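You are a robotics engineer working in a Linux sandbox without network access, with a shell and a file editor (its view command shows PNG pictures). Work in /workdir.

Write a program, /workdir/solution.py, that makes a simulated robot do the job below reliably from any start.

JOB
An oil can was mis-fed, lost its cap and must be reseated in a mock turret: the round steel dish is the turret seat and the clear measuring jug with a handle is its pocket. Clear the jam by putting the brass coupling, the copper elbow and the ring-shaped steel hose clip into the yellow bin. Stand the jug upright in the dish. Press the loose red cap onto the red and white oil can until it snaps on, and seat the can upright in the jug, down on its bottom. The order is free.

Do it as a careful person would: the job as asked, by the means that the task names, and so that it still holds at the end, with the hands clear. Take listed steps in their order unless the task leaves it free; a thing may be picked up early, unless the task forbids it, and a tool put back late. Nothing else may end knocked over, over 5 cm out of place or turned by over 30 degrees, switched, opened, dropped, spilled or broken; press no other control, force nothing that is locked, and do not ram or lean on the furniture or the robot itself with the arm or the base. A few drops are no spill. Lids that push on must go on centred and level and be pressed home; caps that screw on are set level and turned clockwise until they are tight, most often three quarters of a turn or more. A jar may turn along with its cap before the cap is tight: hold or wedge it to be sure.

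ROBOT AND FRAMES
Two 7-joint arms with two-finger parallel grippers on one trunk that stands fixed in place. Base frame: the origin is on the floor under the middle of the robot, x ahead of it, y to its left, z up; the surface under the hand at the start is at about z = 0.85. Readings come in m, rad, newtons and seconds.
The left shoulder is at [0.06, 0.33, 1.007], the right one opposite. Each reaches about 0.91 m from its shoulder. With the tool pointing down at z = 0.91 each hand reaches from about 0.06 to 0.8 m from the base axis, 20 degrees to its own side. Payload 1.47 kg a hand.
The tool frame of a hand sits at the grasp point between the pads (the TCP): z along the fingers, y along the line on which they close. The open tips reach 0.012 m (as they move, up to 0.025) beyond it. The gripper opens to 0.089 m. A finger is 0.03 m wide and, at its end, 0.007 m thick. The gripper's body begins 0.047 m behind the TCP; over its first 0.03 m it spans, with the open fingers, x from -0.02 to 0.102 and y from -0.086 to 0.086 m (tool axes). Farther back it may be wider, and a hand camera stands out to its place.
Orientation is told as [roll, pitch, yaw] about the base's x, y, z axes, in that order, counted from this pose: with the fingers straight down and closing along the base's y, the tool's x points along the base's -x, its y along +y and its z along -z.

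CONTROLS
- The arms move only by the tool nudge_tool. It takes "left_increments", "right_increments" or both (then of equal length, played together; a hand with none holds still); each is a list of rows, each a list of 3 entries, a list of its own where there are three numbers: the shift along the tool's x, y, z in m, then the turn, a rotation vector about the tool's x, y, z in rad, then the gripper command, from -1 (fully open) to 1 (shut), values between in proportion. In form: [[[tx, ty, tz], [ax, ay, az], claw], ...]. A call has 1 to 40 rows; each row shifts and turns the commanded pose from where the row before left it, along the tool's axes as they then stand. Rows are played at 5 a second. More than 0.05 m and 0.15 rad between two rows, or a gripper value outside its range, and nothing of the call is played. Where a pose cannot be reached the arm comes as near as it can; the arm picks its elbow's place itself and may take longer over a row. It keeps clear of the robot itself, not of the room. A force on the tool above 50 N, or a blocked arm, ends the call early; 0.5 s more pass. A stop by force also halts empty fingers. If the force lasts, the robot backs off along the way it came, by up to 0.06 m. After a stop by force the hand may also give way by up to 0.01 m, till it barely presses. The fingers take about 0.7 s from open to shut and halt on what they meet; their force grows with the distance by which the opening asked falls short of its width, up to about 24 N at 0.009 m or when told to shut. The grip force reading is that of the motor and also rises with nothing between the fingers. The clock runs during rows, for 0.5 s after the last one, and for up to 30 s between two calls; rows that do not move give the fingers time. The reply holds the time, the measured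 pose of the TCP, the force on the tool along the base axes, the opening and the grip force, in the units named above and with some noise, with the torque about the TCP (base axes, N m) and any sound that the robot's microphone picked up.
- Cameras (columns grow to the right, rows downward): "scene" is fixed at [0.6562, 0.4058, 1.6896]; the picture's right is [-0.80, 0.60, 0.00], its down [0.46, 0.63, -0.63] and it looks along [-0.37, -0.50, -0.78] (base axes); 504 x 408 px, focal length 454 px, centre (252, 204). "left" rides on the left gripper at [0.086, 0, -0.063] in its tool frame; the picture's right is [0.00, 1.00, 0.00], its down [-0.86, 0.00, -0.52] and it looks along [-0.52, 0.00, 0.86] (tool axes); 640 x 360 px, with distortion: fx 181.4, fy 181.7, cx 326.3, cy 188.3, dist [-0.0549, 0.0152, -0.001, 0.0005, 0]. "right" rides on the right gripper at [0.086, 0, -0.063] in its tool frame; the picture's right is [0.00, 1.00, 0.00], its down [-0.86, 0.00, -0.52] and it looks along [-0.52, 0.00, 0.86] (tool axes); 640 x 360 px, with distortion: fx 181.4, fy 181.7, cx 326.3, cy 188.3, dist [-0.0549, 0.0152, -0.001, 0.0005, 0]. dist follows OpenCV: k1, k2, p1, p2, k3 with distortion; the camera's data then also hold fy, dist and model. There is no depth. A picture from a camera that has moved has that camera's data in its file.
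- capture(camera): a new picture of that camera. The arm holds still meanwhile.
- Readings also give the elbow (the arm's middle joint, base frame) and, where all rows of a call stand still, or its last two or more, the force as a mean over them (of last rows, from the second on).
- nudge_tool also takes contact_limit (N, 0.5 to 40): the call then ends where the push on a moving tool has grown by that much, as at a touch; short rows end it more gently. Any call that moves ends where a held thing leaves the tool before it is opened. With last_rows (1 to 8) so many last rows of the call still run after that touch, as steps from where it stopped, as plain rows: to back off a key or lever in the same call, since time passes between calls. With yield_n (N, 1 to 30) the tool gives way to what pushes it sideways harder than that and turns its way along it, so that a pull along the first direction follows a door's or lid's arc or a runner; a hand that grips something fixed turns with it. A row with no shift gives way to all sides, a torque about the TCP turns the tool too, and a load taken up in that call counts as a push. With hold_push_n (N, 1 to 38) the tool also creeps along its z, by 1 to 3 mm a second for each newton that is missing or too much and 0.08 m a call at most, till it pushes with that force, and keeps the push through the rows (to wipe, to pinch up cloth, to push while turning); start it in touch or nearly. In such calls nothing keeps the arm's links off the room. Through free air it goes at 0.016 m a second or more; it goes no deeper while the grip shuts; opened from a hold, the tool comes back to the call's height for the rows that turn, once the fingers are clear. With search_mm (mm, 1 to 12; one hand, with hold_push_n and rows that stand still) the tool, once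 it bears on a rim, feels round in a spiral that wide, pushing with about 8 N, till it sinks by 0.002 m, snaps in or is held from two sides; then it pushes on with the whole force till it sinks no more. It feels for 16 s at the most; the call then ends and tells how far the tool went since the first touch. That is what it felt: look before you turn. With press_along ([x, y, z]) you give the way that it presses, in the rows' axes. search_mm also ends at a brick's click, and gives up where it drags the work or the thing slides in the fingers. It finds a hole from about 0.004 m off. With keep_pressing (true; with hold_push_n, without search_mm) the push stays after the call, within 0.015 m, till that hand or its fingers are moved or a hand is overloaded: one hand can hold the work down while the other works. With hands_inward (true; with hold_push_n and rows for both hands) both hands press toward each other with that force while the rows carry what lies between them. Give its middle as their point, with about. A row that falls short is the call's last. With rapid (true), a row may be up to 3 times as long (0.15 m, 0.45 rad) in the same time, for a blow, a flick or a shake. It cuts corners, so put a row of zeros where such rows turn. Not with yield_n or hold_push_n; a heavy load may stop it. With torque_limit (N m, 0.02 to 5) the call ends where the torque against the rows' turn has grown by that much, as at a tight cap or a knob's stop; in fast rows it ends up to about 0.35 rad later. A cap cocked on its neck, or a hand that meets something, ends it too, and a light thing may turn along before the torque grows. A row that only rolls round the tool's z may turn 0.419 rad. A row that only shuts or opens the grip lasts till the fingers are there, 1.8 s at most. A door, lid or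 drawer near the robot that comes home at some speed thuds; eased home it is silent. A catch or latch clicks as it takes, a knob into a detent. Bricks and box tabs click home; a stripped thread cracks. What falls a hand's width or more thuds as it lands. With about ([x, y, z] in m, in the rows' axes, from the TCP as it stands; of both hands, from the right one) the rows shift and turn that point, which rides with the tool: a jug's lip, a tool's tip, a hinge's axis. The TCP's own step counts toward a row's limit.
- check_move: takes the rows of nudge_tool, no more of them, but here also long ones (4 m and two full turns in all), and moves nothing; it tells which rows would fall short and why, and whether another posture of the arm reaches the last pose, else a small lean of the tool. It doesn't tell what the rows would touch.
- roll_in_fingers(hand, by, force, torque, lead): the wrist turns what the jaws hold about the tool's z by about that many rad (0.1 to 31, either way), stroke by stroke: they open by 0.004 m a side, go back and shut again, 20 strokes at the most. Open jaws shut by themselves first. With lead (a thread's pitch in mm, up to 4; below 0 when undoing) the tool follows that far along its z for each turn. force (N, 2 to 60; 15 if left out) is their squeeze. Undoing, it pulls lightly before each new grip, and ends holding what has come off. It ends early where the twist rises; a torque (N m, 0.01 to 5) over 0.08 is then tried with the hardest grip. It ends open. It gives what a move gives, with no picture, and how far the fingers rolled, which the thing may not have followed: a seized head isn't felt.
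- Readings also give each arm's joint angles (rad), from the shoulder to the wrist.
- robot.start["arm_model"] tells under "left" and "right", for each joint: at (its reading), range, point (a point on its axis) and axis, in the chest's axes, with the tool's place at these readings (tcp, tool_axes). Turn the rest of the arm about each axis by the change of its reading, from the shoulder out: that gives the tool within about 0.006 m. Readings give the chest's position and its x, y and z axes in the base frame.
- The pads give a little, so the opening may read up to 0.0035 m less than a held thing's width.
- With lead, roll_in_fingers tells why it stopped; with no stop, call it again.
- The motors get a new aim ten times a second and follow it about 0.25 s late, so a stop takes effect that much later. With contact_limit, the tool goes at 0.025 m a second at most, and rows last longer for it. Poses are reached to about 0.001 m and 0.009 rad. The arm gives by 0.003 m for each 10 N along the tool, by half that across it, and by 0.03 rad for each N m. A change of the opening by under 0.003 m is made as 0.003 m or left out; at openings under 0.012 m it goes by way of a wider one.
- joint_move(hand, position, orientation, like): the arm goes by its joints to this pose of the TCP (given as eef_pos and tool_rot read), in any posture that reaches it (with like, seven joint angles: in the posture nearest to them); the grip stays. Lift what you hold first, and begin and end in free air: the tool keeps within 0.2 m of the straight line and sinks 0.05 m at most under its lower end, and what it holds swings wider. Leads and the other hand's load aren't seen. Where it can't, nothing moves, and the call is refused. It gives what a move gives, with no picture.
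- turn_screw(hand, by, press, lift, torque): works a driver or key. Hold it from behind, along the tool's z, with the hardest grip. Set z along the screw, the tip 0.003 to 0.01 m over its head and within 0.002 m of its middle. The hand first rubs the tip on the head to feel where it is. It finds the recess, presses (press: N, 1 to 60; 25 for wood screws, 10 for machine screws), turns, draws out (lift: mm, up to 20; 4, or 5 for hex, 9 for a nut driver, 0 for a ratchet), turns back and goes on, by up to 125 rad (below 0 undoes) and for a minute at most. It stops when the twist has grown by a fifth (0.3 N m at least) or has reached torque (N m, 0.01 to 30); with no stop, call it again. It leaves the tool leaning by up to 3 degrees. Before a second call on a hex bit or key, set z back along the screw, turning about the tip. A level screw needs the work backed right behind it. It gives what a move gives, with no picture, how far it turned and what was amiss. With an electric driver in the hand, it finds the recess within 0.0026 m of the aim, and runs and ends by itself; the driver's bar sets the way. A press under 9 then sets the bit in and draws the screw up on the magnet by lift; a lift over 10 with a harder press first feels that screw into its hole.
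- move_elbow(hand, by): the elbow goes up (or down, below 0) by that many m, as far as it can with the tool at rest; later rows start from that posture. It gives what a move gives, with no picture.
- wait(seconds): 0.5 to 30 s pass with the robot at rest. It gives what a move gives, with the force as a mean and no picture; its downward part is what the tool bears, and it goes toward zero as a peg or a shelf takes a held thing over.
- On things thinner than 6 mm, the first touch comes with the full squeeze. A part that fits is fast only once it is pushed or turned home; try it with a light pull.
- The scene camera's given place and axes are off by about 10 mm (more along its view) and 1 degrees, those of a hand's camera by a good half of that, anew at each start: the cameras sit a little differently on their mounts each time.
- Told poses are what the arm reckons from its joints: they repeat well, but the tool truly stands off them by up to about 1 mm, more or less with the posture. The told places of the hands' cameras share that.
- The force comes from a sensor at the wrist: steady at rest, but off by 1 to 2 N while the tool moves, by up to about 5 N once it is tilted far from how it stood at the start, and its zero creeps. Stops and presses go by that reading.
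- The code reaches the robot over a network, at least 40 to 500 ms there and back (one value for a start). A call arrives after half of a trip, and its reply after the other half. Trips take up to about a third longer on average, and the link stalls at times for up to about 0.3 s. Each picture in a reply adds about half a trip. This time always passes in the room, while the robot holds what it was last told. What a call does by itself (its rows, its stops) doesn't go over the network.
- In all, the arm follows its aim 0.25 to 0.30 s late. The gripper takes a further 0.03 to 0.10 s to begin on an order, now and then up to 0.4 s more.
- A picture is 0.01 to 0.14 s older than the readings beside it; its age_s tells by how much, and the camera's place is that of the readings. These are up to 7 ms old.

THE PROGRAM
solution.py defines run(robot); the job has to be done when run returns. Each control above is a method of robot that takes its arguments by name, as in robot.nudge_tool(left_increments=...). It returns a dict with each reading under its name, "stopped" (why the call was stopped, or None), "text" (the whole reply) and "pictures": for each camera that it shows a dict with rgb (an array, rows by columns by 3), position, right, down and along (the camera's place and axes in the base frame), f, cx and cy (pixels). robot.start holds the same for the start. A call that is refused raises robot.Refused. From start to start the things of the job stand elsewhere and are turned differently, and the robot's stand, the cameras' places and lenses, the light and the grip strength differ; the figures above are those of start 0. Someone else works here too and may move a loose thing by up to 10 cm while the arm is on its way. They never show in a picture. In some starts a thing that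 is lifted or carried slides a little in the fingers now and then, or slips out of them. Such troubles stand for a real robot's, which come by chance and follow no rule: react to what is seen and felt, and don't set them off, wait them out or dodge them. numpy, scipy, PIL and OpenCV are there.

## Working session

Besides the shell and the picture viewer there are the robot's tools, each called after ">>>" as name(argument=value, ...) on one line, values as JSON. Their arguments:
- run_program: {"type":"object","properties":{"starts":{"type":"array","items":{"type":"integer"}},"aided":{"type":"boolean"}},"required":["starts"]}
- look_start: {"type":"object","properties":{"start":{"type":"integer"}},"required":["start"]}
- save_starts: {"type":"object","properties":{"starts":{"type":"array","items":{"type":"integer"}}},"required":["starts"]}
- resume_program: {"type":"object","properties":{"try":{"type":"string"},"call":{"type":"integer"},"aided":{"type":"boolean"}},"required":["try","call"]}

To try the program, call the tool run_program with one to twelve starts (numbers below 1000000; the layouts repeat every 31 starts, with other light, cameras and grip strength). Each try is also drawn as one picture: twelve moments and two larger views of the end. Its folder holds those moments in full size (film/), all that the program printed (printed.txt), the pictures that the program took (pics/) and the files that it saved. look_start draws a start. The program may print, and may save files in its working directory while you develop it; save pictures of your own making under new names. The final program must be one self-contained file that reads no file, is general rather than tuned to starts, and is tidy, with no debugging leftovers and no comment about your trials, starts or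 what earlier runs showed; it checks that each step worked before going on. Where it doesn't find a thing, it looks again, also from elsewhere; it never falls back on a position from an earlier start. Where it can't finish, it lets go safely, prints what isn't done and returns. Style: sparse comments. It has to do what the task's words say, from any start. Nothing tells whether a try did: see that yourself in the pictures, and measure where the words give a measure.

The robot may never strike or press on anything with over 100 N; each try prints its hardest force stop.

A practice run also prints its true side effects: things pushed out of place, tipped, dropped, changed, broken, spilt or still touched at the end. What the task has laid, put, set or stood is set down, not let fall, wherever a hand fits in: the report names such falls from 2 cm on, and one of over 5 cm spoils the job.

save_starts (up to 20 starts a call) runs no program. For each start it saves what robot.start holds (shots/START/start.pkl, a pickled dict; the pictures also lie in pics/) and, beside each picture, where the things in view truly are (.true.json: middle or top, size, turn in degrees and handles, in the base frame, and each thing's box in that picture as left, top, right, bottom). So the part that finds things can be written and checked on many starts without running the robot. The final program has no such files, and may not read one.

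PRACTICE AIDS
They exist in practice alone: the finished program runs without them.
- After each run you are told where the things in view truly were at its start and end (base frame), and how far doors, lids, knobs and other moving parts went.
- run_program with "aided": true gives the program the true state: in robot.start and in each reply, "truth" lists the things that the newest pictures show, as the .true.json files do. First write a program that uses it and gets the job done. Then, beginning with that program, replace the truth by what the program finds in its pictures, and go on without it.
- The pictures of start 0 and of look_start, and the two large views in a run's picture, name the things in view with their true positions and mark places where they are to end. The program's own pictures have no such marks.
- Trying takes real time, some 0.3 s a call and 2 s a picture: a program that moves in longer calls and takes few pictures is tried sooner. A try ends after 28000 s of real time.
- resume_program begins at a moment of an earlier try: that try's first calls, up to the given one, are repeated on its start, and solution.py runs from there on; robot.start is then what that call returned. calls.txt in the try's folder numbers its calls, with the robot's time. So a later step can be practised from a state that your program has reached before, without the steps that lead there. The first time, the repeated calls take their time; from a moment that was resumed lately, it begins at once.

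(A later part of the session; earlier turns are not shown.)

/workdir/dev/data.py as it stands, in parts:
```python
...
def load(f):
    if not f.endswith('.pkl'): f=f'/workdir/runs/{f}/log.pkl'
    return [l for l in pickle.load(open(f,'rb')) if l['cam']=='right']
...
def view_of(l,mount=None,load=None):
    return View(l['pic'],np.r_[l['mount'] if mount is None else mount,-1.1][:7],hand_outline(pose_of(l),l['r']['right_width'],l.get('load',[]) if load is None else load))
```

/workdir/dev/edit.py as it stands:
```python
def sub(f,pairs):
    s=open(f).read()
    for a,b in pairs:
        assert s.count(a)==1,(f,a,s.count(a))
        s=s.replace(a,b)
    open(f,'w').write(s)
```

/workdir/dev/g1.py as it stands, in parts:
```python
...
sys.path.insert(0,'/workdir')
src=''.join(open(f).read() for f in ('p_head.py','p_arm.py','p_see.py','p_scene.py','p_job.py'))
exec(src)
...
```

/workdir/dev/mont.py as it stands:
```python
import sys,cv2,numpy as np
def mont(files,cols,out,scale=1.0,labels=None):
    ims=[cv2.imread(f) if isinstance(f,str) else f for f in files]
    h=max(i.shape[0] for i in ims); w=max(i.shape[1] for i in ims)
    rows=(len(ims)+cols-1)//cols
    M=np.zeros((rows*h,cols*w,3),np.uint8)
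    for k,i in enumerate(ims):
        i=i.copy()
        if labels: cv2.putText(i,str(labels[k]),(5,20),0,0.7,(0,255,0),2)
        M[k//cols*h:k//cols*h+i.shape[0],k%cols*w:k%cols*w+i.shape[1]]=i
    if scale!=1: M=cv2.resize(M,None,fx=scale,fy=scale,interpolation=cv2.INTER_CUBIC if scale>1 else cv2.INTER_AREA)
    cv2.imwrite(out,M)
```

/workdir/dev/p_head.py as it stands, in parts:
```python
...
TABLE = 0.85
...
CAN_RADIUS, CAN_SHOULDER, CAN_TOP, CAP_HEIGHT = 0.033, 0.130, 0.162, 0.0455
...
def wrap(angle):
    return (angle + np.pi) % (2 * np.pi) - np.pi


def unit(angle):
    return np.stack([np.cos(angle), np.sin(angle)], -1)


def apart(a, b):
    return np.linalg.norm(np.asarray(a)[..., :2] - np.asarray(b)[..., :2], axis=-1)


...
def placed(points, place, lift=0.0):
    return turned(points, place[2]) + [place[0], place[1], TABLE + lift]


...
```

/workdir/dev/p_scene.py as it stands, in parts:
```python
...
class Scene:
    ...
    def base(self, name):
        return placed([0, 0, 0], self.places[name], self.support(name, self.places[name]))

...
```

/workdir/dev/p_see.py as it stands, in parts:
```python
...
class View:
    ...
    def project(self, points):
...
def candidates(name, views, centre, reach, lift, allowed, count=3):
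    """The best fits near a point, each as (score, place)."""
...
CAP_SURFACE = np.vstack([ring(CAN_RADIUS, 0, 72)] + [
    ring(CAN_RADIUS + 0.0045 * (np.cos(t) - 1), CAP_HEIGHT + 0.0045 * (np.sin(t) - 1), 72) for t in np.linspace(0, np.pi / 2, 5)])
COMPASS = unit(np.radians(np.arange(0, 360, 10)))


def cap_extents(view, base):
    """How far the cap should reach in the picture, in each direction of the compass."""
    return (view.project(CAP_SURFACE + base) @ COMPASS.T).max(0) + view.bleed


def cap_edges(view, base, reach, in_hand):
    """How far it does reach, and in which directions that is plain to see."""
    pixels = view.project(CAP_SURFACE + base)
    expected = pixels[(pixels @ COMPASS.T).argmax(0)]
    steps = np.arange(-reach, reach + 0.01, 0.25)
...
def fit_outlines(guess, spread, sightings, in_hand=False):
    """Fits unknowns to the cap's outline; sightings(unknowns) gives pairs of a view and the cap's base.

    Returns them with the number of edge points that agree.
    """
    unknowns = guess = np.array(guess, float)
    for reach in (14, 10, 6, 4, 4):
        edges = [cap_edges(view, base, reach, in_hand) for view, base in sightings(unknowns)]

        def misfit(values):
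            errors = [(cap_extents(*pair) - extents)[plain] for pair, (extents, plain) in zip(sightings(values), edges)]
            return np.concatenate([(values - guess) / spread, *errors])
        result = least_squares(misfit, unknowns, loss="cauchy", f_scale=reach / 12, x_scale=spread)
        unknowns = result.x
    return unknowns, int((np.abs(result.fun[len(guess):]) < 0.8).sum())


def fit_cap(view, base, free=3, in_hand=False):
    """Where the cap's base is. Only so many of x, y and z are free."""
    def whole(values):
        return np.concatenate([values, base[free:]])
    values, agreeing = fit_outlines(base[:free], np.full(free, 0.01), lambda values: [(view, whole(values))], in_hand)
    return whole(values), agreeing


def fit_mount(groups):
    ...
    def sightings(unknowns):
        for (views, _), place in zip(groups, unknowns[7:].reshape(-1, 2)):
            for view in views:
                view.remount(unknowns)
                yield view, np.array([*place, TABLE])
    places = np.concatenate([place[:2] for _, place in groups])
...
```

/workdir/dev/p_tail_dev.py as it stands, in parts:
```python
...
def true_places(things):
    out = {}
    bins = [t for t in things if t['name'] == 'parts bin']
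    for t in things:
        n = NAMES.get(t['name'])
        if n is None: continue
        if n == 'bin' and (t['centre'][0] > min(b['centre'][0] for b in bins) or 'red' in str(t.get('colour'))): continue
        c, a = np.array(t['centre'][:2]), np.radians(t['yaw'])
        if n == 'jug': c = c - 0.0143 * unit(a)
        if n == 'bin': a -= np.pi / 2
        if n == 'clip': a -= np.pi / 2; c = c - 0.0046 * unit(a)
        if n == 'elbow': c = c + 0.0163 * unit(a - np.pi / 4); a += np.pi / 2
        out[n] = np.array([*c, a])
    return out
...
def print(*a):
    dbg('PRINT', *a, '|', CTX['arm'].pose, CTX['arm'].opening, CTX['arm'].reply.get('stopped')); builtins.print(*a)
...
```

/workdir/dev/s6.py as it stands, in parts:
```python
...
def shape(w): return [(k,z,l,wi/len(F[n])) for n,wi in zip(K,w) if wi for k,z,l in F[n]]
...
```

```bash
cd /workdir; awk '/DROPPED/{f=1} f' runs/027_start1/dbg.txt | grep -v "find \(dish\|bin\|jug\|beaker\|can\)" | cut -c1-180 | head -70; grep -n "find bottle" runs/027_start1/dbg.txt | tail -3; echo; awk '/DROPPED/{f=1} f' runs/027_start2/dbg.txt | grep -v "find \(dish\|bin\|jug\|beaker\|can\|bottle\)" | cut -c1-180 | head -60
```

```text
 347.7 PRINT cap can: DROPPED | [ 0.3087  0.001   1.0232 -0.7876  0.     -0.005 ] 0.0879 None
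 347.7 STEP right_cap
 347.7   choose [ 0.3087  0.001   0.8793 -1.309   0.6283  0.    ]
 351.3   find cap n1 pic 42 1.64 [0.4236 0.0433 0.    ] err 2.6 1.3 0 1.52S 0.90 0.82S 0.63 0.62S
 351.3   fit_cap (2,) {} [0.425  0.0439 0.85  ] [1.4074 0.6171 0.    ] 20 true [ 0.421   0.042  -0.3665]
 351.3   choose [0.425  0.0439 0.8768 1.8326 0.2094 0.    ]
 361.0   find cap n1 pic 43 0.91 [0.4263 0.0368 0.    ] err 5.3 -5.2 0 0.87S 0.74S 0.69 0.67 0.62S
 361.0   choose [0.425  0.0439 0.8768 1.8326 0.2094 0.    ]
 364.7   find cap n1 pic 44 0.85 [0.4264 0.0363 0.    ] err 5.4 -5.7 0 0.81S 0.65S 0.61 0.59S 0.52
 364.7 PRINT right cap: the cap is not where it was seen | [ 0.3825 -0.013   0.9967  0.9302  0.206  -0.002 ] 0.0848 None
 390.3   find cap n7 pic 51 1.46 [0.4222 0.0425 0.    ] err 1.2 0.5 0 1.27S 0.90 0.85 0.81S 0.76S 0.02S 0.02S 0.02 0.02
 390.3   find bottle n7 pic 51 1.08 [0.6186 0.0383 0.    ] err -1.4 -1.7 0 0.91 0.80
 390.3   choose [0.4222 0.0425 0.8785 1.5708 0.4189 0.    ]
 407.7   find cap n1 pic 52 0.93 [0.4274 0.0372 0.    ] err 6.4 -4.8 0 0.88S 0.64S 0.62S 0.61 0.58S 0.58 0.50S 0.50 0.47
 407.7   choose [0.4222 0.0425 0.8785 1.5708 0.4189 0.    ]
 411.5   find cap n1 pic 53 0.92 [0.4257 0.0366 0.    ] err 4.7 -5.4 0 0.88S 0.64S 0.61S 0.58 0.57 0.51S 0.47 0.41S 0.39
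 411.5 PRINT right cap: the cap is not where it was seen | [ 0.3805  0.0085  0.9771  0.6752  0.421  -0.0009] 0.0857 None
 439.2   find cap n7 pic 60 1.45 [0.4234 0.042  0.    ] err 2.4 -0.0 0 1.28S 0.86 0.78S 0.64 0.59S 0.03S 0.03 0.02S 0.02
 439.2   find bottle n7 pic 60 1.07 [0.6189 0.0486 0.    ] err -1.1 8.6 0 0.89 0.86
 439.2   choose [ 0.4724 -0.4792  0.8768 -0.7854  0.2094  0.    ]
 453.1   find lying_cap n1 pic 61 0.86 [ 0.5331 -0.4583  1.6057] err 112.1 -500.3 0 0.83S 0.81S 0.81 0.78 0.74
 453.1   choose [ 0.4724 -0.4792  0.8768 -0.7854  0.2094  0.    ]
 456.9   find lying_cap n1 pic 62 0.97 [ 0.5455 -0.4653  1.6057] err 124.5 -507.3 0 0.88S 0.87S 0.85 0.79 0.74
 456.9 PRINT right cap: the cap is not where it was seen | [ 0.4019 -0.4877  1.0164  0.1186  0.209   0.    ] 0.0851 None
 486.6   find cap n7 pic 69 1.50 [0.4224 0.0422 0.    ] err 1.4 0.2 0 1.28S 0.92 0.79 0.75S 0.71S 0.02S 0.02 0.01S 0.01
 486.6   find bottle n7 pic 69 1.02 [0.6276 0.0225 0.    ] err 7.6 -17.5 0 0.77 0.72
 486.6   choose [ 0.6114  0.0592  0.8768 -0.7854  0.2094  0.    ]
 500.6 PRINT right cap: the arm fell short | [ 0.5721  0.0286  1.1173 -0.8616  0.204   0.0049] 0.0848 None
 500.6 STEP stand_clear
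 501.7 PRINT cap can: the cap is not upright | [ 0.5712  0.0279  1.1188 -0.8612  0.203   0.002 ] 0.0848 None
 501.7 STEP right_cap
 501.7   choose [0.6114 0.0592 0.8768 1.8326 0.2094 0.    ]
 508.7 PRINT right cap: the arm fell short | [ 0.5892  0.0735  1.1159  1.3894  0.209  -0.001 ] 0.0848 None
 510.0   choose [0.6114 0.0592 0.8768 0.     0.2094 0.    ]
 515.3   find lying_cap n1 pic 70 1.62 [0.6215 0.0597 1.7104] err 200.5 17.7 0 1.37 1.10S 0.98 0.96 0.90S
 515.3   choose [0.6215 0.0597 0.8768 0.5236 0.2094 0.    ]
 515.3   choose [0.6225 0.0523 0.8897 1.7104 0.8378 0.    ]
 524.5   find cap n1 pic 71 1.30 [0.6145 0.0563 0.    ] err 193.5 14.3 0 1.21S 1.10S 1.02 0.99 0.92S
 524.5   fit_cap (2,) {} [0.6155 0.0423 0.85  ] [  1.0443 -13.9916   0.    ] 9 true [ 0.421   0.042  -0.3665]
 524.5   choose [0.608  0.0526 0.8794 0.5236 0.8378 0.    ]
Traceback (most recent call last):
  File "solution.py", line 1380, in run
    _run(robot)
    ~~~~^^^^^^^
  File "solution.py", line 1307, in run
    Job(robot).run()
    ~~~~~~~~~~~~~~^^
  File "solution.py", line 1297, in run
    capped = self.finish(self.cap_can)
  File "solution.py", line 1286, in finish
    done = self.attempt(step, *arguments, tries=tries)
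  File "solution.py", line 1375, in _att
    dbg('STEP', step.__name__, *a); return _attempt(self, step, *a, **k)
                                           ~~~~~~~~^^^^^^^^^^^^^^^^^^^^^
  File "solution.py", line 1269, in attempt
    step(*arguments)
    ~~~~^^^^^^^^^^^^
  File "solution.py", line 1421, in cap_can
    return _cap_can(self)
  File "solution.py", line 1206, in cap_can
    if self.scene.may_have_fallen("cap") and not self.finish(self.right_cap, tries=4):
                                                 ~~~~~~~~~~~^^^^^^^^^^^^^^^^^^^^^^^^^
  File "solution.py", line 1286, in finish
    done = self.attempt(step, *arguments, tries=tries)
  File "solution.py", line 1375, in _att
    dbg('STEP', step.__name__, *a); return _attempt(self, step, *a, **k)
                                           ~~~~~~~~^^^^^^^^^^^^^^^^^^^^^
  File "solution.py", line 1269, in attempt
    step(*arguments)
    ~~~~^^^^^^^^^^^^
159: 390.3   find bottle n7 pic 51 1.08 [0.6186 0.0383 0.    ] err -1.4 -1.7 0 0.91 0.80
171: 439.2   find bottle n7 pic 60 1.07 [0.6189 0.0486 0.    ] err -1.1 8.6 0 0.89 0.86
183: 486.6   find bottle n7 pic 69 1.02 [0.6276 0.0225 0.    ] err 7.6 -17.5 0 0.77 0.72

 307.4 PRINT cap can: DROPPED | [ 0.3585 -0.1007  1.0077  0.0004  0.007  -0.002 ] 0.088 None
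 307.4 STEP right_cap
 307.4   choose [ 0.3585 -0.1007  0.8741  0.5236  0.      0.    ]
 309.9   find cap n1 pic 38 0.66 [ 0.4941 -0.2203  0.    ] err -20.9 -164.3 0 0.55S 0.54S 0.51S 0.50 0.46 0.38S 0.34 0.27S 0.25
 309.9   choose [ 0.3585 -0.1007  0.8741  0.5236  0.      0.    ]
 313.1   find lying_cap n1 pic 39 0.91 [ 0.494  -0.2199  0.4189] err -21.0 -163.9 0 0.85 0.82S 0.77 0.55S 0.50
 313.1 PRINT right cap: the cap is not where it was seen | [ 0.3505 -0.1566  0.973   1.4246 -0.      0.002 ] 0.0848 None
 337.9   find cap n7 pic 46 1.04 [ 0.5146 -0.0548  0.    ] err -0.4 1.2 0 0.92S 0.83 0.75S 0.74 0.57S 0.00S 0.00S 0.00 0.00
 337.9   choose [ 0.5146 -0.0548  0.8741 -0.7854  0.      0.    ]
 350.3   find lying_cap n1 pic 47 1.05 [ 0.5126 -0.053   2.0944] err -2.4 3.0 0 1.02 0.79S 0.71 0.68 0.63S
 350.3   choose [ 0.5126 -0.053   0.8741 -0.7854  0.      0.    ]
 350.3   choose [ 0.5126 -0.053   0.893  -1.0472  0.      0.    ]
 352.8   find cap n1 pic 48 1.34 [ 0.5151 -0.056   0.    ] err 0.1 0.0 0 1.18S 0.66S 0.61 0.59 0.55S
 352.8   fit_cap (2,) {} [ 0.5154 -0.0572  0.85  ] [ 0.2852 -1.2506  0.    ] 14 true [ 0.515  -0.056   2.7576]
 352.8   choose [ 0.508  -0.0572  0.8794  0.      0.8378  0.    ]
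 361.6   find lying_cap n1 pic 49 1.08 [ 0.6447 -0.0609  0.1396] err 129.7 -4.9 0 1.06 1.01 0.92S 0.73S 0.71
 361.6 PRINT right cap: the cap has moved | [ 0.5052 -0.0564  0.9201 -0.0001  0.829   0.0014] 0.0856 None
 363.4   choose [ 0.6447 -0.0609  0.8741  0.7854  0.      0.    ]
 368.0   find lying_cap n1 pic 50 1.64 [ 0.6706 -0.0431  1.6057] err 155.6 12.9 0 1.54 1.45S 1.42 0.98 0.90S
 368.0   choose [ 0.6706 -0.0431  0.8768 -0.7854  0.2094  0.    ]
 373.3   find lying_cap n1 pic 51 1.57 [ 0.6691 -0.034   1.5359] err 154.1 22.0 0 1.36 1.03S 1.00 0.97 0.93S
 373.3   choose [ 0.6691 -0.034   0.8768 -0.7854  0.2094  0.    ]
 373.3   choose [ 0.6689 -0.0415  0.8897  1.5359  0.8378  0.    ]
 383.4   find cap n1 pic 52 1.21 [ 0.672  -0.0575  0.    ] err 157.0 -1.5 0 1.18S 1.11S 1.00 0.92S 0.80
 383.4   fit_cap (2,) {} [ 0.6719 -0.0606  0.85  ] [-0.1289 -3.081   0.    ] 7 true [ 0.515  -0.056   2.7576]
 383.4   choose [ 0.6646 -0.0575  0.8794  0.      0.8378  0.    ]
 388.9   find lying_cap n1 pic 53 0.76 [ 0.6979 -0.0365  0.1396] err 182.9 19.5 0 0.73S 0.73 0.69S 0.69 0.64
 388.9   choose [ 0.6646 -0.0575  0.8794  0.      0.8378  0.    ]
 393.0   find lying_cap n1 pic 54 0.98 [ 0.6943 -0.0568  1.3788] err 179.3 -0.8 0 0.94S 0.92 0.83 0.81S 0.79
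 393.0 PRINT right cap: the cap is not where it was seen | [ 0.6107 -0.1339  1.0222  0.9032  0.838  -0.0067] 0.0856 None
 418.2   find cap n7 pic 61 1.31 [ 0.514  -0.0541  0.    ] err -1.0 1.9 0 1.11S 0.85S 0.82 0.80S 0.76 0.01S 0.01S 0.01 0.01
 418.2   choose [ 0.514  -0.0541  0.8741 -1.0472  0.      0.    ]
 431.6   find lying_cap n1 pic 62 1.12 [ 0.5131 -0.0496  1.9024] err -1.9 6.4 0 1.06 0.86S 0.82 0.61S 0.54
 431.6   choose [ 0.5131 -0.0496  0.8741 -1.0472  0.      0.    ]
 431.6   choose [ 0.5131 -0.0496  0.893  -1.2392  0.      0.    ]
 435.6   find cap n1 pic 63 1.10 [ 0.5188 -0.0581  0.    ] err 3.8 -2.1 0 1.06S 0.76S 0.71 0.71 0.70S
 435.6   fit_cap (2,) {} [ 0.5153 -0.0572  0.85  ] [-3.4421  0.8826  0.    ] 13 true [ 0.515  -0.056   2.7576]
 435.6   choose [ 0.5089 -0.0535  0.8794 -0.5236  0.8378  0.    ]
 443.3   find lying_cap n1 pic 64 1.08 [ 0.6447 -0.0614  0.192 ] err 129.7 -5.4 0 1.01 0.91 0.78S 0.73 0.68S
 443.3 PRINT right cap: the cap has moved | [ 0.5098 -0.0544  0.919  -0.5233  0.84   -0.0033] 0.0852 None
 443.3 STEP stand_clear
 446.7 PRINT cap can: the cap is not upright | [ 0.5088 -0.0538  1.1691 -0.5223  0.838  -0.0033] 0.0852 None
 446.7 STEP right_cap
 446.7   choose [ 0.6447 -0.0614  0.8768 -0.      0.2094  0.    ]
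 450.3   find cap n1 pic 65 1.55 [ 0.5153 -0.0562  0.    ] err 0.3 -0.2 0 1.47S 1.34S 1.28S 1.20 1.16
 450.3   fit_cap (2,) {} [ 0.5103 -0.0553  0.85  ] [-5.0826  0.9782  0.    ] 16 true [ 0.515  -0.056   2.7576]
 450.3   choose [ 0.5103 -0.0553  0.8741  0.5236  0.      0.    ]
 454.1   find cap n1 pic 66 1.37 [ 0.5117 -0.0635  0.    ] err -3.3 -7.5 0 1.27S 1.05S 0.95 0.83 0.71S
 454.1   fit_cap (2,) {} [ 0.5153 -0.0549  0.85  ] [3.5736 8.5924 0.    ] 11 true [ 0.515  -0.056   2.7576]
 454.1   choose [ 0.5117 -0.0635  0.8741  0.7854  0.      0.    ]
 454.1   choose [ 0.5117 -0.0635  0.9194  0.7854  0.      0.    ]
 459.9 TOUCH cap False [ 0.5134 -0.0636  0.9104  0.7786  0.001  -0.005 ] -0.008958639865002116
 461.2   choose [ 0.5117 -0.0635  0.8828  0.7854  0.      0.    ]
 463.7   find cap n1 pic 67 1.13 [ 0.5127 -0.0628  0.    ] err -2.3 -6.8 0 1.12S 0.90 0.82S 0.77 0.65S
 463.7   fit_cap (2,) {} [ 0.5148 -0.0546  0.85  ] [2.0738 8.1603 0.    ] 13 true [ 0.515  -0.056   2.7576]
 463.7   choose [ 0.5148 -0.0546  0.8828  0.7854  0.      0.    ]
 469.4   find lying_cap n1 pic 68 0.80 [ 0.4985 -0.0732  0.8901] err -16.5 -17.2 0 0.67 0.64 0.63S 0.59 0.57S
 472.4   find lying_cap n1 pic 69 0.81 [ 0.5392 -0.0524  0.192 ] err 24.2 3.6 0 0.78 0.75 0.72S 0.59S 0.50
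 474.5 take cap 0.066
 474.5   choose [ 0.46   -0.0539  0.8827  0.6042  0.001   0.    ]
```

View /workdir/runs/027_start1/film.png

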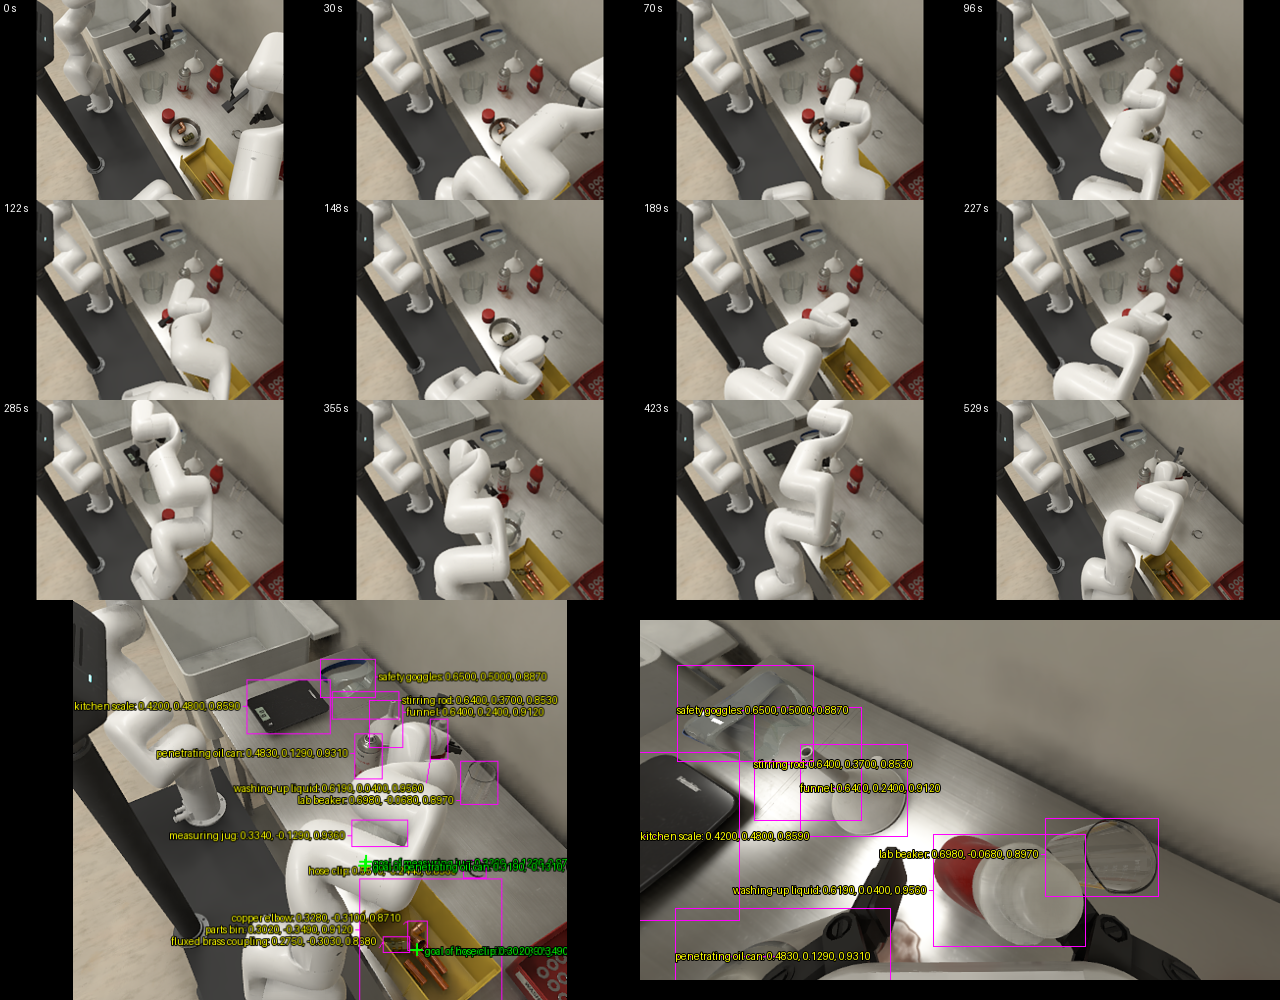

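```bash
cd /workdir; cat dev/data.py; cat dev/edit.py; python - <<'E'
import pickle
for s in (1031,2):
    L=pickle.load(open(f'runs/027_start{s}/log.pkl','rb'))
    last=None
    for i,e in enumerate(L):
        t=[t for t in e['truth'] if t['name']=='lid']
        if t:
            k={a:b for a,b in t[0].items() if a not in('box','name')}
            if str(k)!=last: print(s,i,k)
            last=str(k)
E
grep -n "STOP" -B6 -A3 runs/027_start10*/dbg.txt runs/027_start2/dbg.txt | cut -c1-220 | head -50
```

```text
import pickle,glob,sys,time,os
sys.path.insert(0,'/workdir/dev')
from mont import mont
for _f in ('p_head','p_arm','p_see','p_scene','p_job'): exec(open(f'/workdir/dev/{_f}.py').read())
_a=open('/workdir/dev/p_tail_dev.py').read(); exec(_a[:_a.index('LOG, _out')])
np.set_printoptions(precision=4,suppress=True,linewidth=200)
FILES=sorted(glob.glob('/workdir/runs/00[678]_start*/log.pkl'))
FILES=[f for f in FILES if f.split('/')[-2] not in ('006_start1','007_start20')]
def load(f):
    if not f.endswith('.pkl'): f=f'/workdir/runs/{f}/log.pkl'
    return [l for l in pickle.load(open(f,'rb')) if l['cam']=='right']
def nm(f): return f.split('/')[-2]
def truth_of(L):
    p={}
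    for l in L: p.update(true_places(l['truth']))
    return p
CAL=pickle.load(open('/workdir/dev/cals.pkl','rb'))
def pose_of(l):
    a=Arm.__new__(Arm); a.reply=l['r']; return a.pose
def view_of(l,mount=None,load=None):
    return View(l['pic'],np.r_[l['mount'] if mount is None else mount,-1.1][:7],hand_outline(pose_of(l),l['r']['right_width'],l.get('load',[]) if load is None else load))
def sub(f,pairs):
    s=open(f).read()
    for a,b in pairs:
        assert s.count(a)==1,(f,a,s.count(a))
        s=s.replace(a,b)
    open(f,'w').write(s)
1031 1 {'centre': [0.36, -0.05, 0.873], 'size': [0.066, 0.066, 0.046], 'yaw': 0.0, 'tilt': 0, 'foot_top_z': [0.85, 0.895]}
1031 38 {'centre': [0.345, 0.059, 0.873], 'size': [0.066, 0.066, 0.046], 'yaw': 11.0, 'tilt': 180, 'foot_top_z': [0.85, 0.895]}
1031 46 {'centre': [0.381, 0.023, 0.882], 'size': [0.066, 0.066, 0.046], 'yaw': -43.0, 'tilt': 90, 'foot_top_z': [0.837, 0.928]}
1031 50 {'centre': [0.381, 0.025, 0.882], 'size': [0.066, 0.066, 0.046], 'yaw': -45.0, 'tilt': 90, 'foot_top_z': [0.837, 0.928]}
1031 51 {'centre': [0.382, 0.025, 0.882], 'size': [0.066, 0.066, 0.046], 'yaw': -45.0, 'tilt': 90, 'foot_top_z': [0.837, 0.928]}
1031 54 {'centre': [0.383, 0.023, 0.883], 'size': [0.066, 0.066, 0.046], 'yaw': -45.0, 'tilt': 90, 'foot_top_z': [0.838, 0.928]}
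1031 56 {'centre': [0.368, 0.038, 0.883], 'size': [0.066, 0.066, 0.046], 'yaw': -45.0, 'tilt': 90, 'foot_top_z': [0.839, 0.927]}
1031 61 {'centre': [0.358, 0.048, 0.883], 'size': [0.066, 0.066, 0.046], 'yaw': -46.0, 'tilt': 90, 'foot_top_z': [0.849, 0.917]}
1031 68 {'centre': [0.361, 0.045, 0.883], 'size': [0.066, 0.066, 0.046], 'yaw': -46.0, 'tilt': 90, 'foot_top_z': [0.846, 0.92]}
1031 71 {'centre': [0.357, 0.048, 0.883], 'size': [0.066, 0.066, 0.046], 'yaw': -45.0, 'tilt': 90, 'foot_top_z': [0.85, 0.916]}
1031 77 {'centre': [0.36, 0.045, 0.883], 'size': [0.066, 0.066, 0.046], 'yaw': -45.0, 'tilt': 90, 'foot_top_z': [0.846, 0.92]}
1031 79 {'centre': [0.359, 0.046, 0.883], 'size': [0.066, 0.066, 0.046], 'yaw': -45.0, 'tilt': 90, 'foot_top_z': [0.847, 0.919]}
1031 83 {'centre': [0.352, 0.054, 0.883], 'size': [0.066, 0.066, 0.046], 'yaw': -45.0, 'tilt': 90, 'foot_top_z': [0.845, 0.921]}
1031 85 {'centre': [0.351, 0.054, 0.882], 'size': [0.066, 0.066, 0.046], 'yaw': -45.0, 'tilt': 90, 'foot_top_z': [0.844, 0.921]}
1031 90 {'centre': [0.351, 0.053, 0.883], 'size': [0.066, 0.066, 0.046], 'yaw': -45.0, 'tilt': 90, 'foot_top_z': [0.847, 0.919]}
1031 101 {'centre': [0.343, 0.057, 0.883], 'size': [0.066, 0.066, 0.046], 'yaw': -44.0, 'tilt': 90, 'foot_top_z': [0.842, 0.924]}
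1031 108 {'centre': [0.345, 0.055, 0.882], 'size': [0.066, 0.066, 0.046], 'yaw': -44.0, 'tilt': 90, 'foot_top_z': [0.844, 0.921]}
1031 111 {'centre': [0.343, 0.059, 0.883], 'size': [0.066, 0.066, 0.046], 'yaw': -45.0, 'tilt': 90, 'foot_top_z': [0.843, 0.924]}
1031 113 {'centre': [0.342, 0.06, 0.883], 'size': [0.066, 0.066, 0.046], 'yaw': -45.0, 'tilt': 90, 'foot_top_z': [0.842, 0.924]}
1031 117 {'centre': [0.341, 0.063, 0.883], 'size': [0.066, 0.066, 0.046], 'yaw': -45.0, 'tilt': 90, 'foot_top_z': [0.841, 0.925]}
1031 119 {'centre': [0.344, 0.06, 0.882], 'size': [0.066, 0.066, 0.046], 'yaw': -45.0, 'tilt': 90, 'foot_top_z': [0.844, 0.921]}
1031 123 {'centre': [0.345, 0.059, 0.883], 'size': [0.066, 0.066, 0.046], 'yaw': -44.0, 'tilt': 90, 'foot_top_z': [0.846, 0.92]}
1031 130 {'centre': [0.337, 0.066, 0.883], 'size': [0.066, 0.066, 0.046], 'yaw': -44.0, 'tilt': 90, 'foot_top_z': [0.839, 0.927]}
1031 133 {'centre': [0.339, 0.067, 0.883], 'size': [0.066, 0.066, 0.046], 'yaw': -44.0, 'tilt': 90, 'foot_top_z': [0.842, 0.924]}
1031 134 {'centre': [0.338, 0.068, 0.883], 'size': [0.066, 0.066, 0.046], 'yaw': -44.0, 'tilt': 90, 'foot_top_z': [0.842, 0.925]}
1031 138 {'centre': [0.341, 0.066, 0.883], 'size': [0.066, 0.066, 0.046], 'yaw': -45.0, 'tilt': 90, 'foot_top_z': [0.843, 0.923]}
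1031 140 {'centre': [0.343, 0.065, 0.882], 'size': [0.066, 0.066, 0.046], 'yaw': -45.0, 'tilt': 90, 'foot_top_z': [0.844, 0.921]}
1031 142 {'centre': [0.342, 0.065, 0.882], 'size': [0.066, 0.066, 0.046], 'yaw': -45.0, 'tilt': 90, 'foot_top_z': [0.844, 0.921]}
1031 143 {'centre': [0.344, 0.068, 0.883], 'size': [0.066, 0.066, 0.046], 'yaw': -41.0, 'tilt': 90, 'foot_top_z': [0.847, 0.92]}
1031 144 {'centre': [0.325, 0.084, 0.883], 'size': [0.066, 0.066, 0.046], 'yaw': -41.0, 'tilt': 90, 'foot_top_z': [0.837, 0.93]}
1031 148 {'centre': [0.38, 0.071, 0.873], 'size': [0.066, 0.066, 0.046], 'yaw': 53.0, 'tilt': 0, 'foot_top_z': [0.85, 0.895]}
1031 152 {'centre': [0.587, -0.049, 1.069], 'size': [0.066, 0.066, 0.046], 'yaw': 128.0, 'tilt': 0, 'foot_top_z': [1.046, 1.092]}
1031 153 {'centre': [0.587, -0.049, 1.068], 'size': [0.066, 0.066, 0.046], 'yaw': 128.0, 'tilt': 0, 'foot_top_z': [1.045, 1.092]}
1031 154 {'centre': [0.434, -0.325, 1.187], 'size': [0.066, 0.066, 0.046], 'yaw': 99.0, 'tilt': 1, 'foot_top_z': [1.164, 1.21]}
1031 155 {'centre': [0.41, -0.297, 1.021], 'size': [0.066, 0.066, 0.046], 'yaw': 99.0, 'tilt': 0, 'foot_top_z': [0.998, 1.044]}
2 0 {'centre': [0.36, -0.1, 0.873], 'size': [0.066, 0.066, 0.046], 'yaw': 0.0, 'tilt': 0, 'foot_top_z': [0.85, 0.895]}
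2 38 {'centre': [0.515, -0.056, 0.873], 'size': [0.066, 0.066, 0.046], 'yaw': 158.0, 'tilt': 180, 'foot_top_z': [0.85, 0.895]}
2 70 {'centre': [0.46, -0.056, 0.873], 'size': [0.066, 0.066, 0.046], 'yaw': 148.0, 'tilt': 180, 'foot_top_z': [0.85, 0.895]}
2 74 {'centre': [0.42, -0.016, 0.883], 'size': [0.066, 0.066, 0.046], 'yaw': 131.0, 'tilt': 90, 'foot_top_z': [0.838, 0.928]}
2 75 {'centre': [0.418, -0.014, 0.882], 'size': [0.066, 0.066, 0.046], 'yaw': 131.0, 'tilt': 90, 'foot_top_z': [0.837, 0.928]}
2 79 {'centre': [0.42, -0.012, 0.883], 'size': [0.066, 0.066, 0.046], 'yaw': 130.0, 'tilt': 90, 'foot_top_z': [0.837, 0.929]}
2 80 {'centre': [0.42, -0.012, 0.882], 'size': [0.066, 0.066, 0.046], 'yaw': 130.0, 'tilt': 90, 'foot_top_z': [0.837, 0.928]}
2 83 {'centre': [0.422, -0.01, 0.883], 'size': [0.066, 0.066, 0.046], 'yaw': 132.0, 'tilt': 90, 'foot_top_z': [0.838, 0.928]}
2 84 {'centre': [0.411, 0.002, 0.883], 'size': [0.066, 0.066, 0.046], 'yaw': 132.0, 'tilt': 90, 'foot_top_z': [0.837, 0.929]}
2 89 {'centre': [0.411, 0.003, 0.882], 'size': [0.066, 0.066, 0.046], 'yaw': 132.0, 'tilt': 90, 'foot_top_z': [0.837, 0.928]}
2 100 {'centre': [0.412, 0.003, 0.883], 'size': [0.066, 0.066, 0.046], 'yaw': 134.0, 'tilt': 90, 'foot_top_z': [0.837, 0.93]}
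2 107 {'centre': [0.41, 0.006, 0.882], 'size': [0.066, 0.066, 0.046], 'yaw': 134.0, 'tilt': 90, 'foot_top_z': [0.837, 0.928]}
2 110 {'centre': [0.405, 0.013, 0.883], 'size': [0.066, 0.066, 0.046], 'yaw': 133.0, 'tilt': 90, 'foot_top_z': [0.843, 0.924]}
2 111 {'centre': [0.404, 0.014, 0.882], 'size': [0.066, 0.066, 0.046], 'yaw': 133.0, 'tilt': 90, 'foot_top_z': [0.844, 0.921]}
2 114 {'centre': [0.419, 0.01, 0.883], 'size': [0.066, 0.066, 0.046], 'yaw': 165.0, 'tilt': 90, 'foot_top_z': [0.842, 0.924]}
2 116 {'centre': [0.416, 0.011, 0.882], 'size': [0.066, 0.066, 0.046], 'yaw': 165.0, 'tilt': 90, 'foot_top_z': [0.844, 0.921]}
2 120 {'centre': [0.429, 0.075, 0.873], 'size': [0.066, 0.066, 0.046], 'yaw': 172.0, 'tilt': 180, 'foot_top_z': [0.85, 0.895]}
2 130 {'centre': [0.462, -0.056, 0.883], 'size': [0.066, 0.066, 0.046], 'yaw': 144.0, 'tilt': 90, 'foot_top_z': [0.837, 0.929]}
2 131 {'centre': [0.445, -0.044, 0.883], 'size': [0.066, 0.066, 0.046], 'yaw': 144.0, 'tilt': 90, 'foot_top_z': [0.848, 0.918]}
2 134 {'centre': [0.448, -0.046, 0.882], 'size': [0.066, 0.066, 0.046], 'yaw': 144.0, 'tilt': 90, 'foot_top_z': [0.844, 0.921]}
2 135 {'centre': [0.446, -0.042, 0.883], 'size': [0.066, 0.066, 0.046], 'yaw': 146.0, 'tilt': 90, 'foot_top_z': [0.846, 0.92]}
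2 136 {'centre': [0.452, -0.046, 0.883], 'size': [0.066, 0.066, 0.046], 'yaw': 146.0, 'tilt': 90, 'foot_top_z': [0.841, 0.926]}
2 140 {'centre': [0.449, -0.044, 0.883], 'size': [0.066, 0.066, 0.046], 'yaw': 146.0, 'tilt': 90, 'foot_top_z': [0.843, 0.923]}
2 143 {'centre': [0.458, -0.055, 0.882], 'size': [0.066, 0.066, 0.046], 'yaw': 125.0, 'tilt': 90, 'foot_top_z': [0.844, 0.921]}
2 144 {'centre': [0.458, -0.055, 0.882], 'size': [0.066, 0.066, 0.046], 'yaw': 124.0, 'tilt': 90, 'foot_top_z': [0.844, 0.921]}
2 147 {'centre': [0.458, -0.054, 0.882], 'size': [0.066, 0.066, 0.046], 'yaw': 124.0, 'tilt': 90, 'foot_top_z': [0.844, 0.921]}
2 151 {'centre': [0.46, -0.061, 0.883], 'size': [0.066, 0.066, 0.046], 'yaw': 124.0, 'tilt': 90, 'foot_top_z': [0.842, 0.924]}
2 159 {'centre': [0.459, -0.059, 0.882], 'size': [0.066, 0.066, 0.046], 'yaw': 124.0, 'tilt': 90, 'foot_top_z': [0.844, 0.921]}
2 162 {'centre': [0.474, -0.052, 0.882], 'size': [0.066, 0.066, 0.046], 'yaw': 119.0, 'tilt': 90, 'foot_top_z': [0.844, 0.921]}
2 167 {'centre': [0.476, -0.038, 0.883], 'size': [0.066, 0.066, 0.046], 'yaw': 120.0, 'tilt': 90, 'foot_top_z': [0.845, 0.921]}
2 169 {'centre': [0.475, -0.036, 0.882], 'size': [0.066, 0.066, 0.046], 'yaw': 120.0, 'tilt': 90, 'foot_top_z': [0.844, 0.921]}
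2 172 {'centre': [0.516, 0.008, 0.873], 'size': [0.066, 0.066, 0.046], 'yaw': 113.0, 'tilt': 180, 'foot_top_z': [0.85, 0.895]}
2 177 {'centre': [0.515, 0.006, 0.873], 'size': [0.066, 0.066, 0.046], 'yaw': 111.0, 'tilt': 180, 'foot_top_z': [0.85, 0.895]}
2 225 {'centre': [0.499, 0.022, 0.873], 'size': [0.066, 0.066, 0.046], 'yaw': -150.0, 'tilt': 180, 'foot_top_z': [0.85, 0.895]}
2 250 {'centre': [0.507, 0.028, 0.873], 'size': [0.066, 0.066, 0.046], 'yaw': -142.0, 'tilt': 180, 'foot_top_z': [0.85, 0.895]}
2 258 {'centre': [0.5, 0.022, 0.873], 'size': [0.066, 0.066, 0.046], 'yaw': -155.0, 'tilt': 180, 'foot_top_z': [0.85, 0.895]}
2 262 {'centre': [0.506, 0.027, 0.873], 'size': [0.066, 0.066, 0.046], 'yaw': -161.0, 'tilt': 180, 'foot_top_z': [0.85, 0.895]}
2 266 {'centre': [0.499, 0.023, 0.873], 'size': [0.066, 0.066, 0.046], 'yaw': -167.0, 'tilt': 180, 'foot_top_z': [0.85, 0.895]}
2 279 {'centre': [0.471, 0.033, 0.873], 'size': [0.066, 0.066, 0.046], 'yaw': 145.0, 'tilt': 180, 'foot_top_z': [0.85, 0.895]}
runs/027_start1035/dbg.txt-35-  66.1   find coupling n1 pic 9 1.78 [ 0.4319 -0.3188  1.8675] err -0.1 0.2 0 0.69 0.66 0.63 0.52
runs/027_start1035/dbg.txt-36-  66.1   find elbow n1 pic 9 1.70 [ 0.3846 -0.3226  3.4383] err 0.9 -1.0 0 1.12 1.09 0.86 0.65
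runs/027_start1035/dbg.txt-37-  66.1   choose [ 0.3824 -0.3358  0.8915  0.2967  0.      0.    ]
runs/027_start1035/dbg.txt-38-  66.1   choose [ 0.3799 -0.3315  0.9122  0.2618  0.      0.    ]
runs/027_start1035/dbg.txt-39-  68.8   touch [ 0.3803 -0.3317  0.9116] [0.2, 0.1, -0.2]
runs/027_start1035/dbg.txt-40-  71.4 TOUCH elbow True [ 0.3803 -0.3317  0.9116  0.2636 -0.      0.002 ] -0.0005763329011486684
runs/027_start1035/dbg.txt:41:  71.4   STOP stopped in row 7 (right hand): the force on the tool passed its limit at 50 N (the readings are from after the stop); the commanded pose is now the measured one
runs/027_start1035/dbg.txt-42-  74.6 PUSHED elbow [-0.0227 -0.0035]
runs/027_start1035/dbg.txt-43-  78.0   find bin n1 pic 10 1.93 [ 0.3932 -0.582   4.2586] err 0.2 0.0 0 1.83 1.32
runs/027_start1035/dbg.txt-44-  78.0   choose [ 0.3522 -0.3353  0.8915  1.8675  0.      0.    ]
```

```bash
cd /workdir/dev; cp p_job.py p_job_v5a.py; cp p_see.py p_see_v5a.py; cp p_scene.py p_scene_v5a.py; cp p_arm.py p_arm_v5a.py
python - <<'E'
from edit import sub
sub('p_see.py',[
('''COMPASS = unit(np.radians(np.arange(0, 360, 10)))


def cap_extents(view, base):
    """How far the cap should reach in the picture, in each direction of the compass."""
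    return (view.project(CAP_SURFACE + base) @ COMPASS.T).max(0) + view.bleed


def cap_edges(view, base, reach, in_hand):
    """How far it does reach, and in which directions that is plain to see."""
    pixels = view.project(CAP_SURFACE + base)
''','''# On its side, with the open end forward.
LYING_CAP_SURFACE = CAP_SURFACE[:, ::-1] * [-1, 1, 1] + [CAP_HEIGHT / 2, 0, CAN_RADIUS]
COMPASS = unit(np.radians(np.arange(0, 360, 10)))


def cap_extents(view, surface):
    """How far the cap should reach in the picture, in each direction of the compass."""
    return (view.project(surface) @ COMPASS.T).max(0) + view.bleed


def cap_edges(view, surface, reach, in_hand):
    """How far it does reach, and in which directions that is plain to see."""
    pixels = view.project(surface)
'''),
('''gives pairs of a view and the cap's base.''','''gives pairs of a view and the cap's surface.'''),
('''        edges = [cap_edges(view, base, reach, in_hand) for view, base in sightings(unknowns)]''',
 '''        edges = [cap_edges(*pair, reach, in_hand) for pair in sightings(unknowns)]'''),
('''    values, agreeing = fit_outlines(base[:free], np.full(free, 0.01), lambda values: [(view, whole(values))], in_hand)
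''','''
    def sightings(values):
        return [(view, CAP_SURFACE + whole(values))]
    values, agreeing = fit_outlines(base[:free], np.full(free, 0.01), sightings, in_hand)
'''),
('''                yield view, np.array([*place, TABLE])''','''                yield view, CAP_SURFACE + [*place, TABLE]'''),
])
sub('p_tail_dev.py',[("np.radians(t['yaw'])","np.radians(t.get('yaw', 0))")])
E
cat > lie.py <<'E'
from data import *
from multiprocessing import Pool
def fits(view,place):
    out=[]
    for form,surf,turns in (('cap',CAP_SURFACE,[0]),('inv',CAP_SURFACE*[1,1,-1]+[0,0,CAP_HEIGHT],[0]),('lying',LYING_CAP_SURFACE,np.radians(range(0,360,45)))):
        for t in turns:
            f=lambda p:[(view,placed(surf,p))]
            p,n=fit_outlines([*place[:2],t],np.array([.01,.01,1.0]),f)
            ext,plain=cap_edges(view,placed(surf,p),4,False)
            e=(cap_extents(view,placed(surf,p))-ext)
            out.append((form,p,n,plain.sum(),np.exp(-(e[plain]/0.6)**2).sum()))
    return out
def work(a):
    s,i=a; l=LL[s][i]
    t=[t for t in l['truth'] if t['name']=='lid']
    v=view_of(l)
    c=np.array(t[0]['centre']) if t else None
    if c is not None and c[2]>0.89: return []
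    rows=[]
    t0=time.time()
    cands=candidates('cap',[v],v.position[:2],0.25,0,lambda p:np.ones(p.shape[:2],bool),4)
    for sc,pl in cands:
        if sc/0.55<0.6: continue
        o=fits(v,pl)
        true=c is not None and apart(pl,c)<0.03
        b={f:max([x for x in o if x[0]==f],key=lambda x:x[4]) for f in ('cap','inv','lying')}
        opp=max([x for x in o if x[0]=='lying' and abs(wrap(x[1][2]-b['lying'][1][2]))>2],key=lambda x:x[4])
        rows.append((s,i,sc/0.55,true,t[0].get('tilt') if true else None,t[0].get('yaw') if true else None,c if true else None,pl,b,opp,np.linalg.norm(v.position-[*pl[:2],0.88])))
    return rows
LL={s:load(f'027_start{s}') for s in (1031,1035,1,2)}
LL['n']=load('025_start1035')
if __name__=='__main__':
    jobs=[(s,i) for s in LL for i in range(9,len(LL[s])) if s=='n' and i>30 or s!='n' and i>33]
    with Pool(os.cpu_count()) as p: R=sum(p.map(work,jobs),[])
    pickle.dump(R,open('lie.pkl','wb')); print(len(jobs),len(R))
E
nproc; time OMP_NUM_THREADS=1 python lie.py
```

```text
2Traceback (most recent call last):
  File "/workdir/dev/lie.py", line 31, in <module>
    LL['n']=load('025_start1035')
            ~~~~^^^^^^^^^^^^^^^^^
  File "/workdir/dev/data.py", line 11, in load
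    return [l for l in pickle.load(open(f,'rb')) if l['cam']=='right']
                                   ~~~~^^^^^^^^
FileNotFoundError: [Errno 2] No such file or directory: '/workdir/runs/025_start1035/log.pkl'

real	0m1.555s
user	0m0.851s
sys	0m0.511s
```

```bash
cd /workdir/dev; sed -i "/^LL\['n'\]/d; s/if s=='n' and i>30 or s!='n' and i>33/if i>33 and (i<140 or i%3==0)/" lie.py; time OMP_NUM_THREADS=1 timeout 560 python lie.py
```

```text
multiprocessing.pool.RemoteTraceback: 
"""
Traceback (most recent call last):
  File "/workdir/dev/lie.py", line 27, in work
    opp=max([x for x in o if x[0]=='lying' and abs(wrap(x[1][2]-b['lying'][1][2]))>2],key=lambda x:x[4])
ValueError: max() iterable argument is empty
"""

The above exception was the direct cause of the following exception:

Traceback (most recent call last):
  File "/workdir/dev/lie.py", line 33, in <module>
    with Pool(os.cpu_count()) as p: R=sum(p.map(work,jobs),[])
                                          ~~~~~^^^^^^^^^^^
ValueError: max() iterable argument is empty

real	3m56.041s
user	7m8.201s
sys	0m2.484s
```

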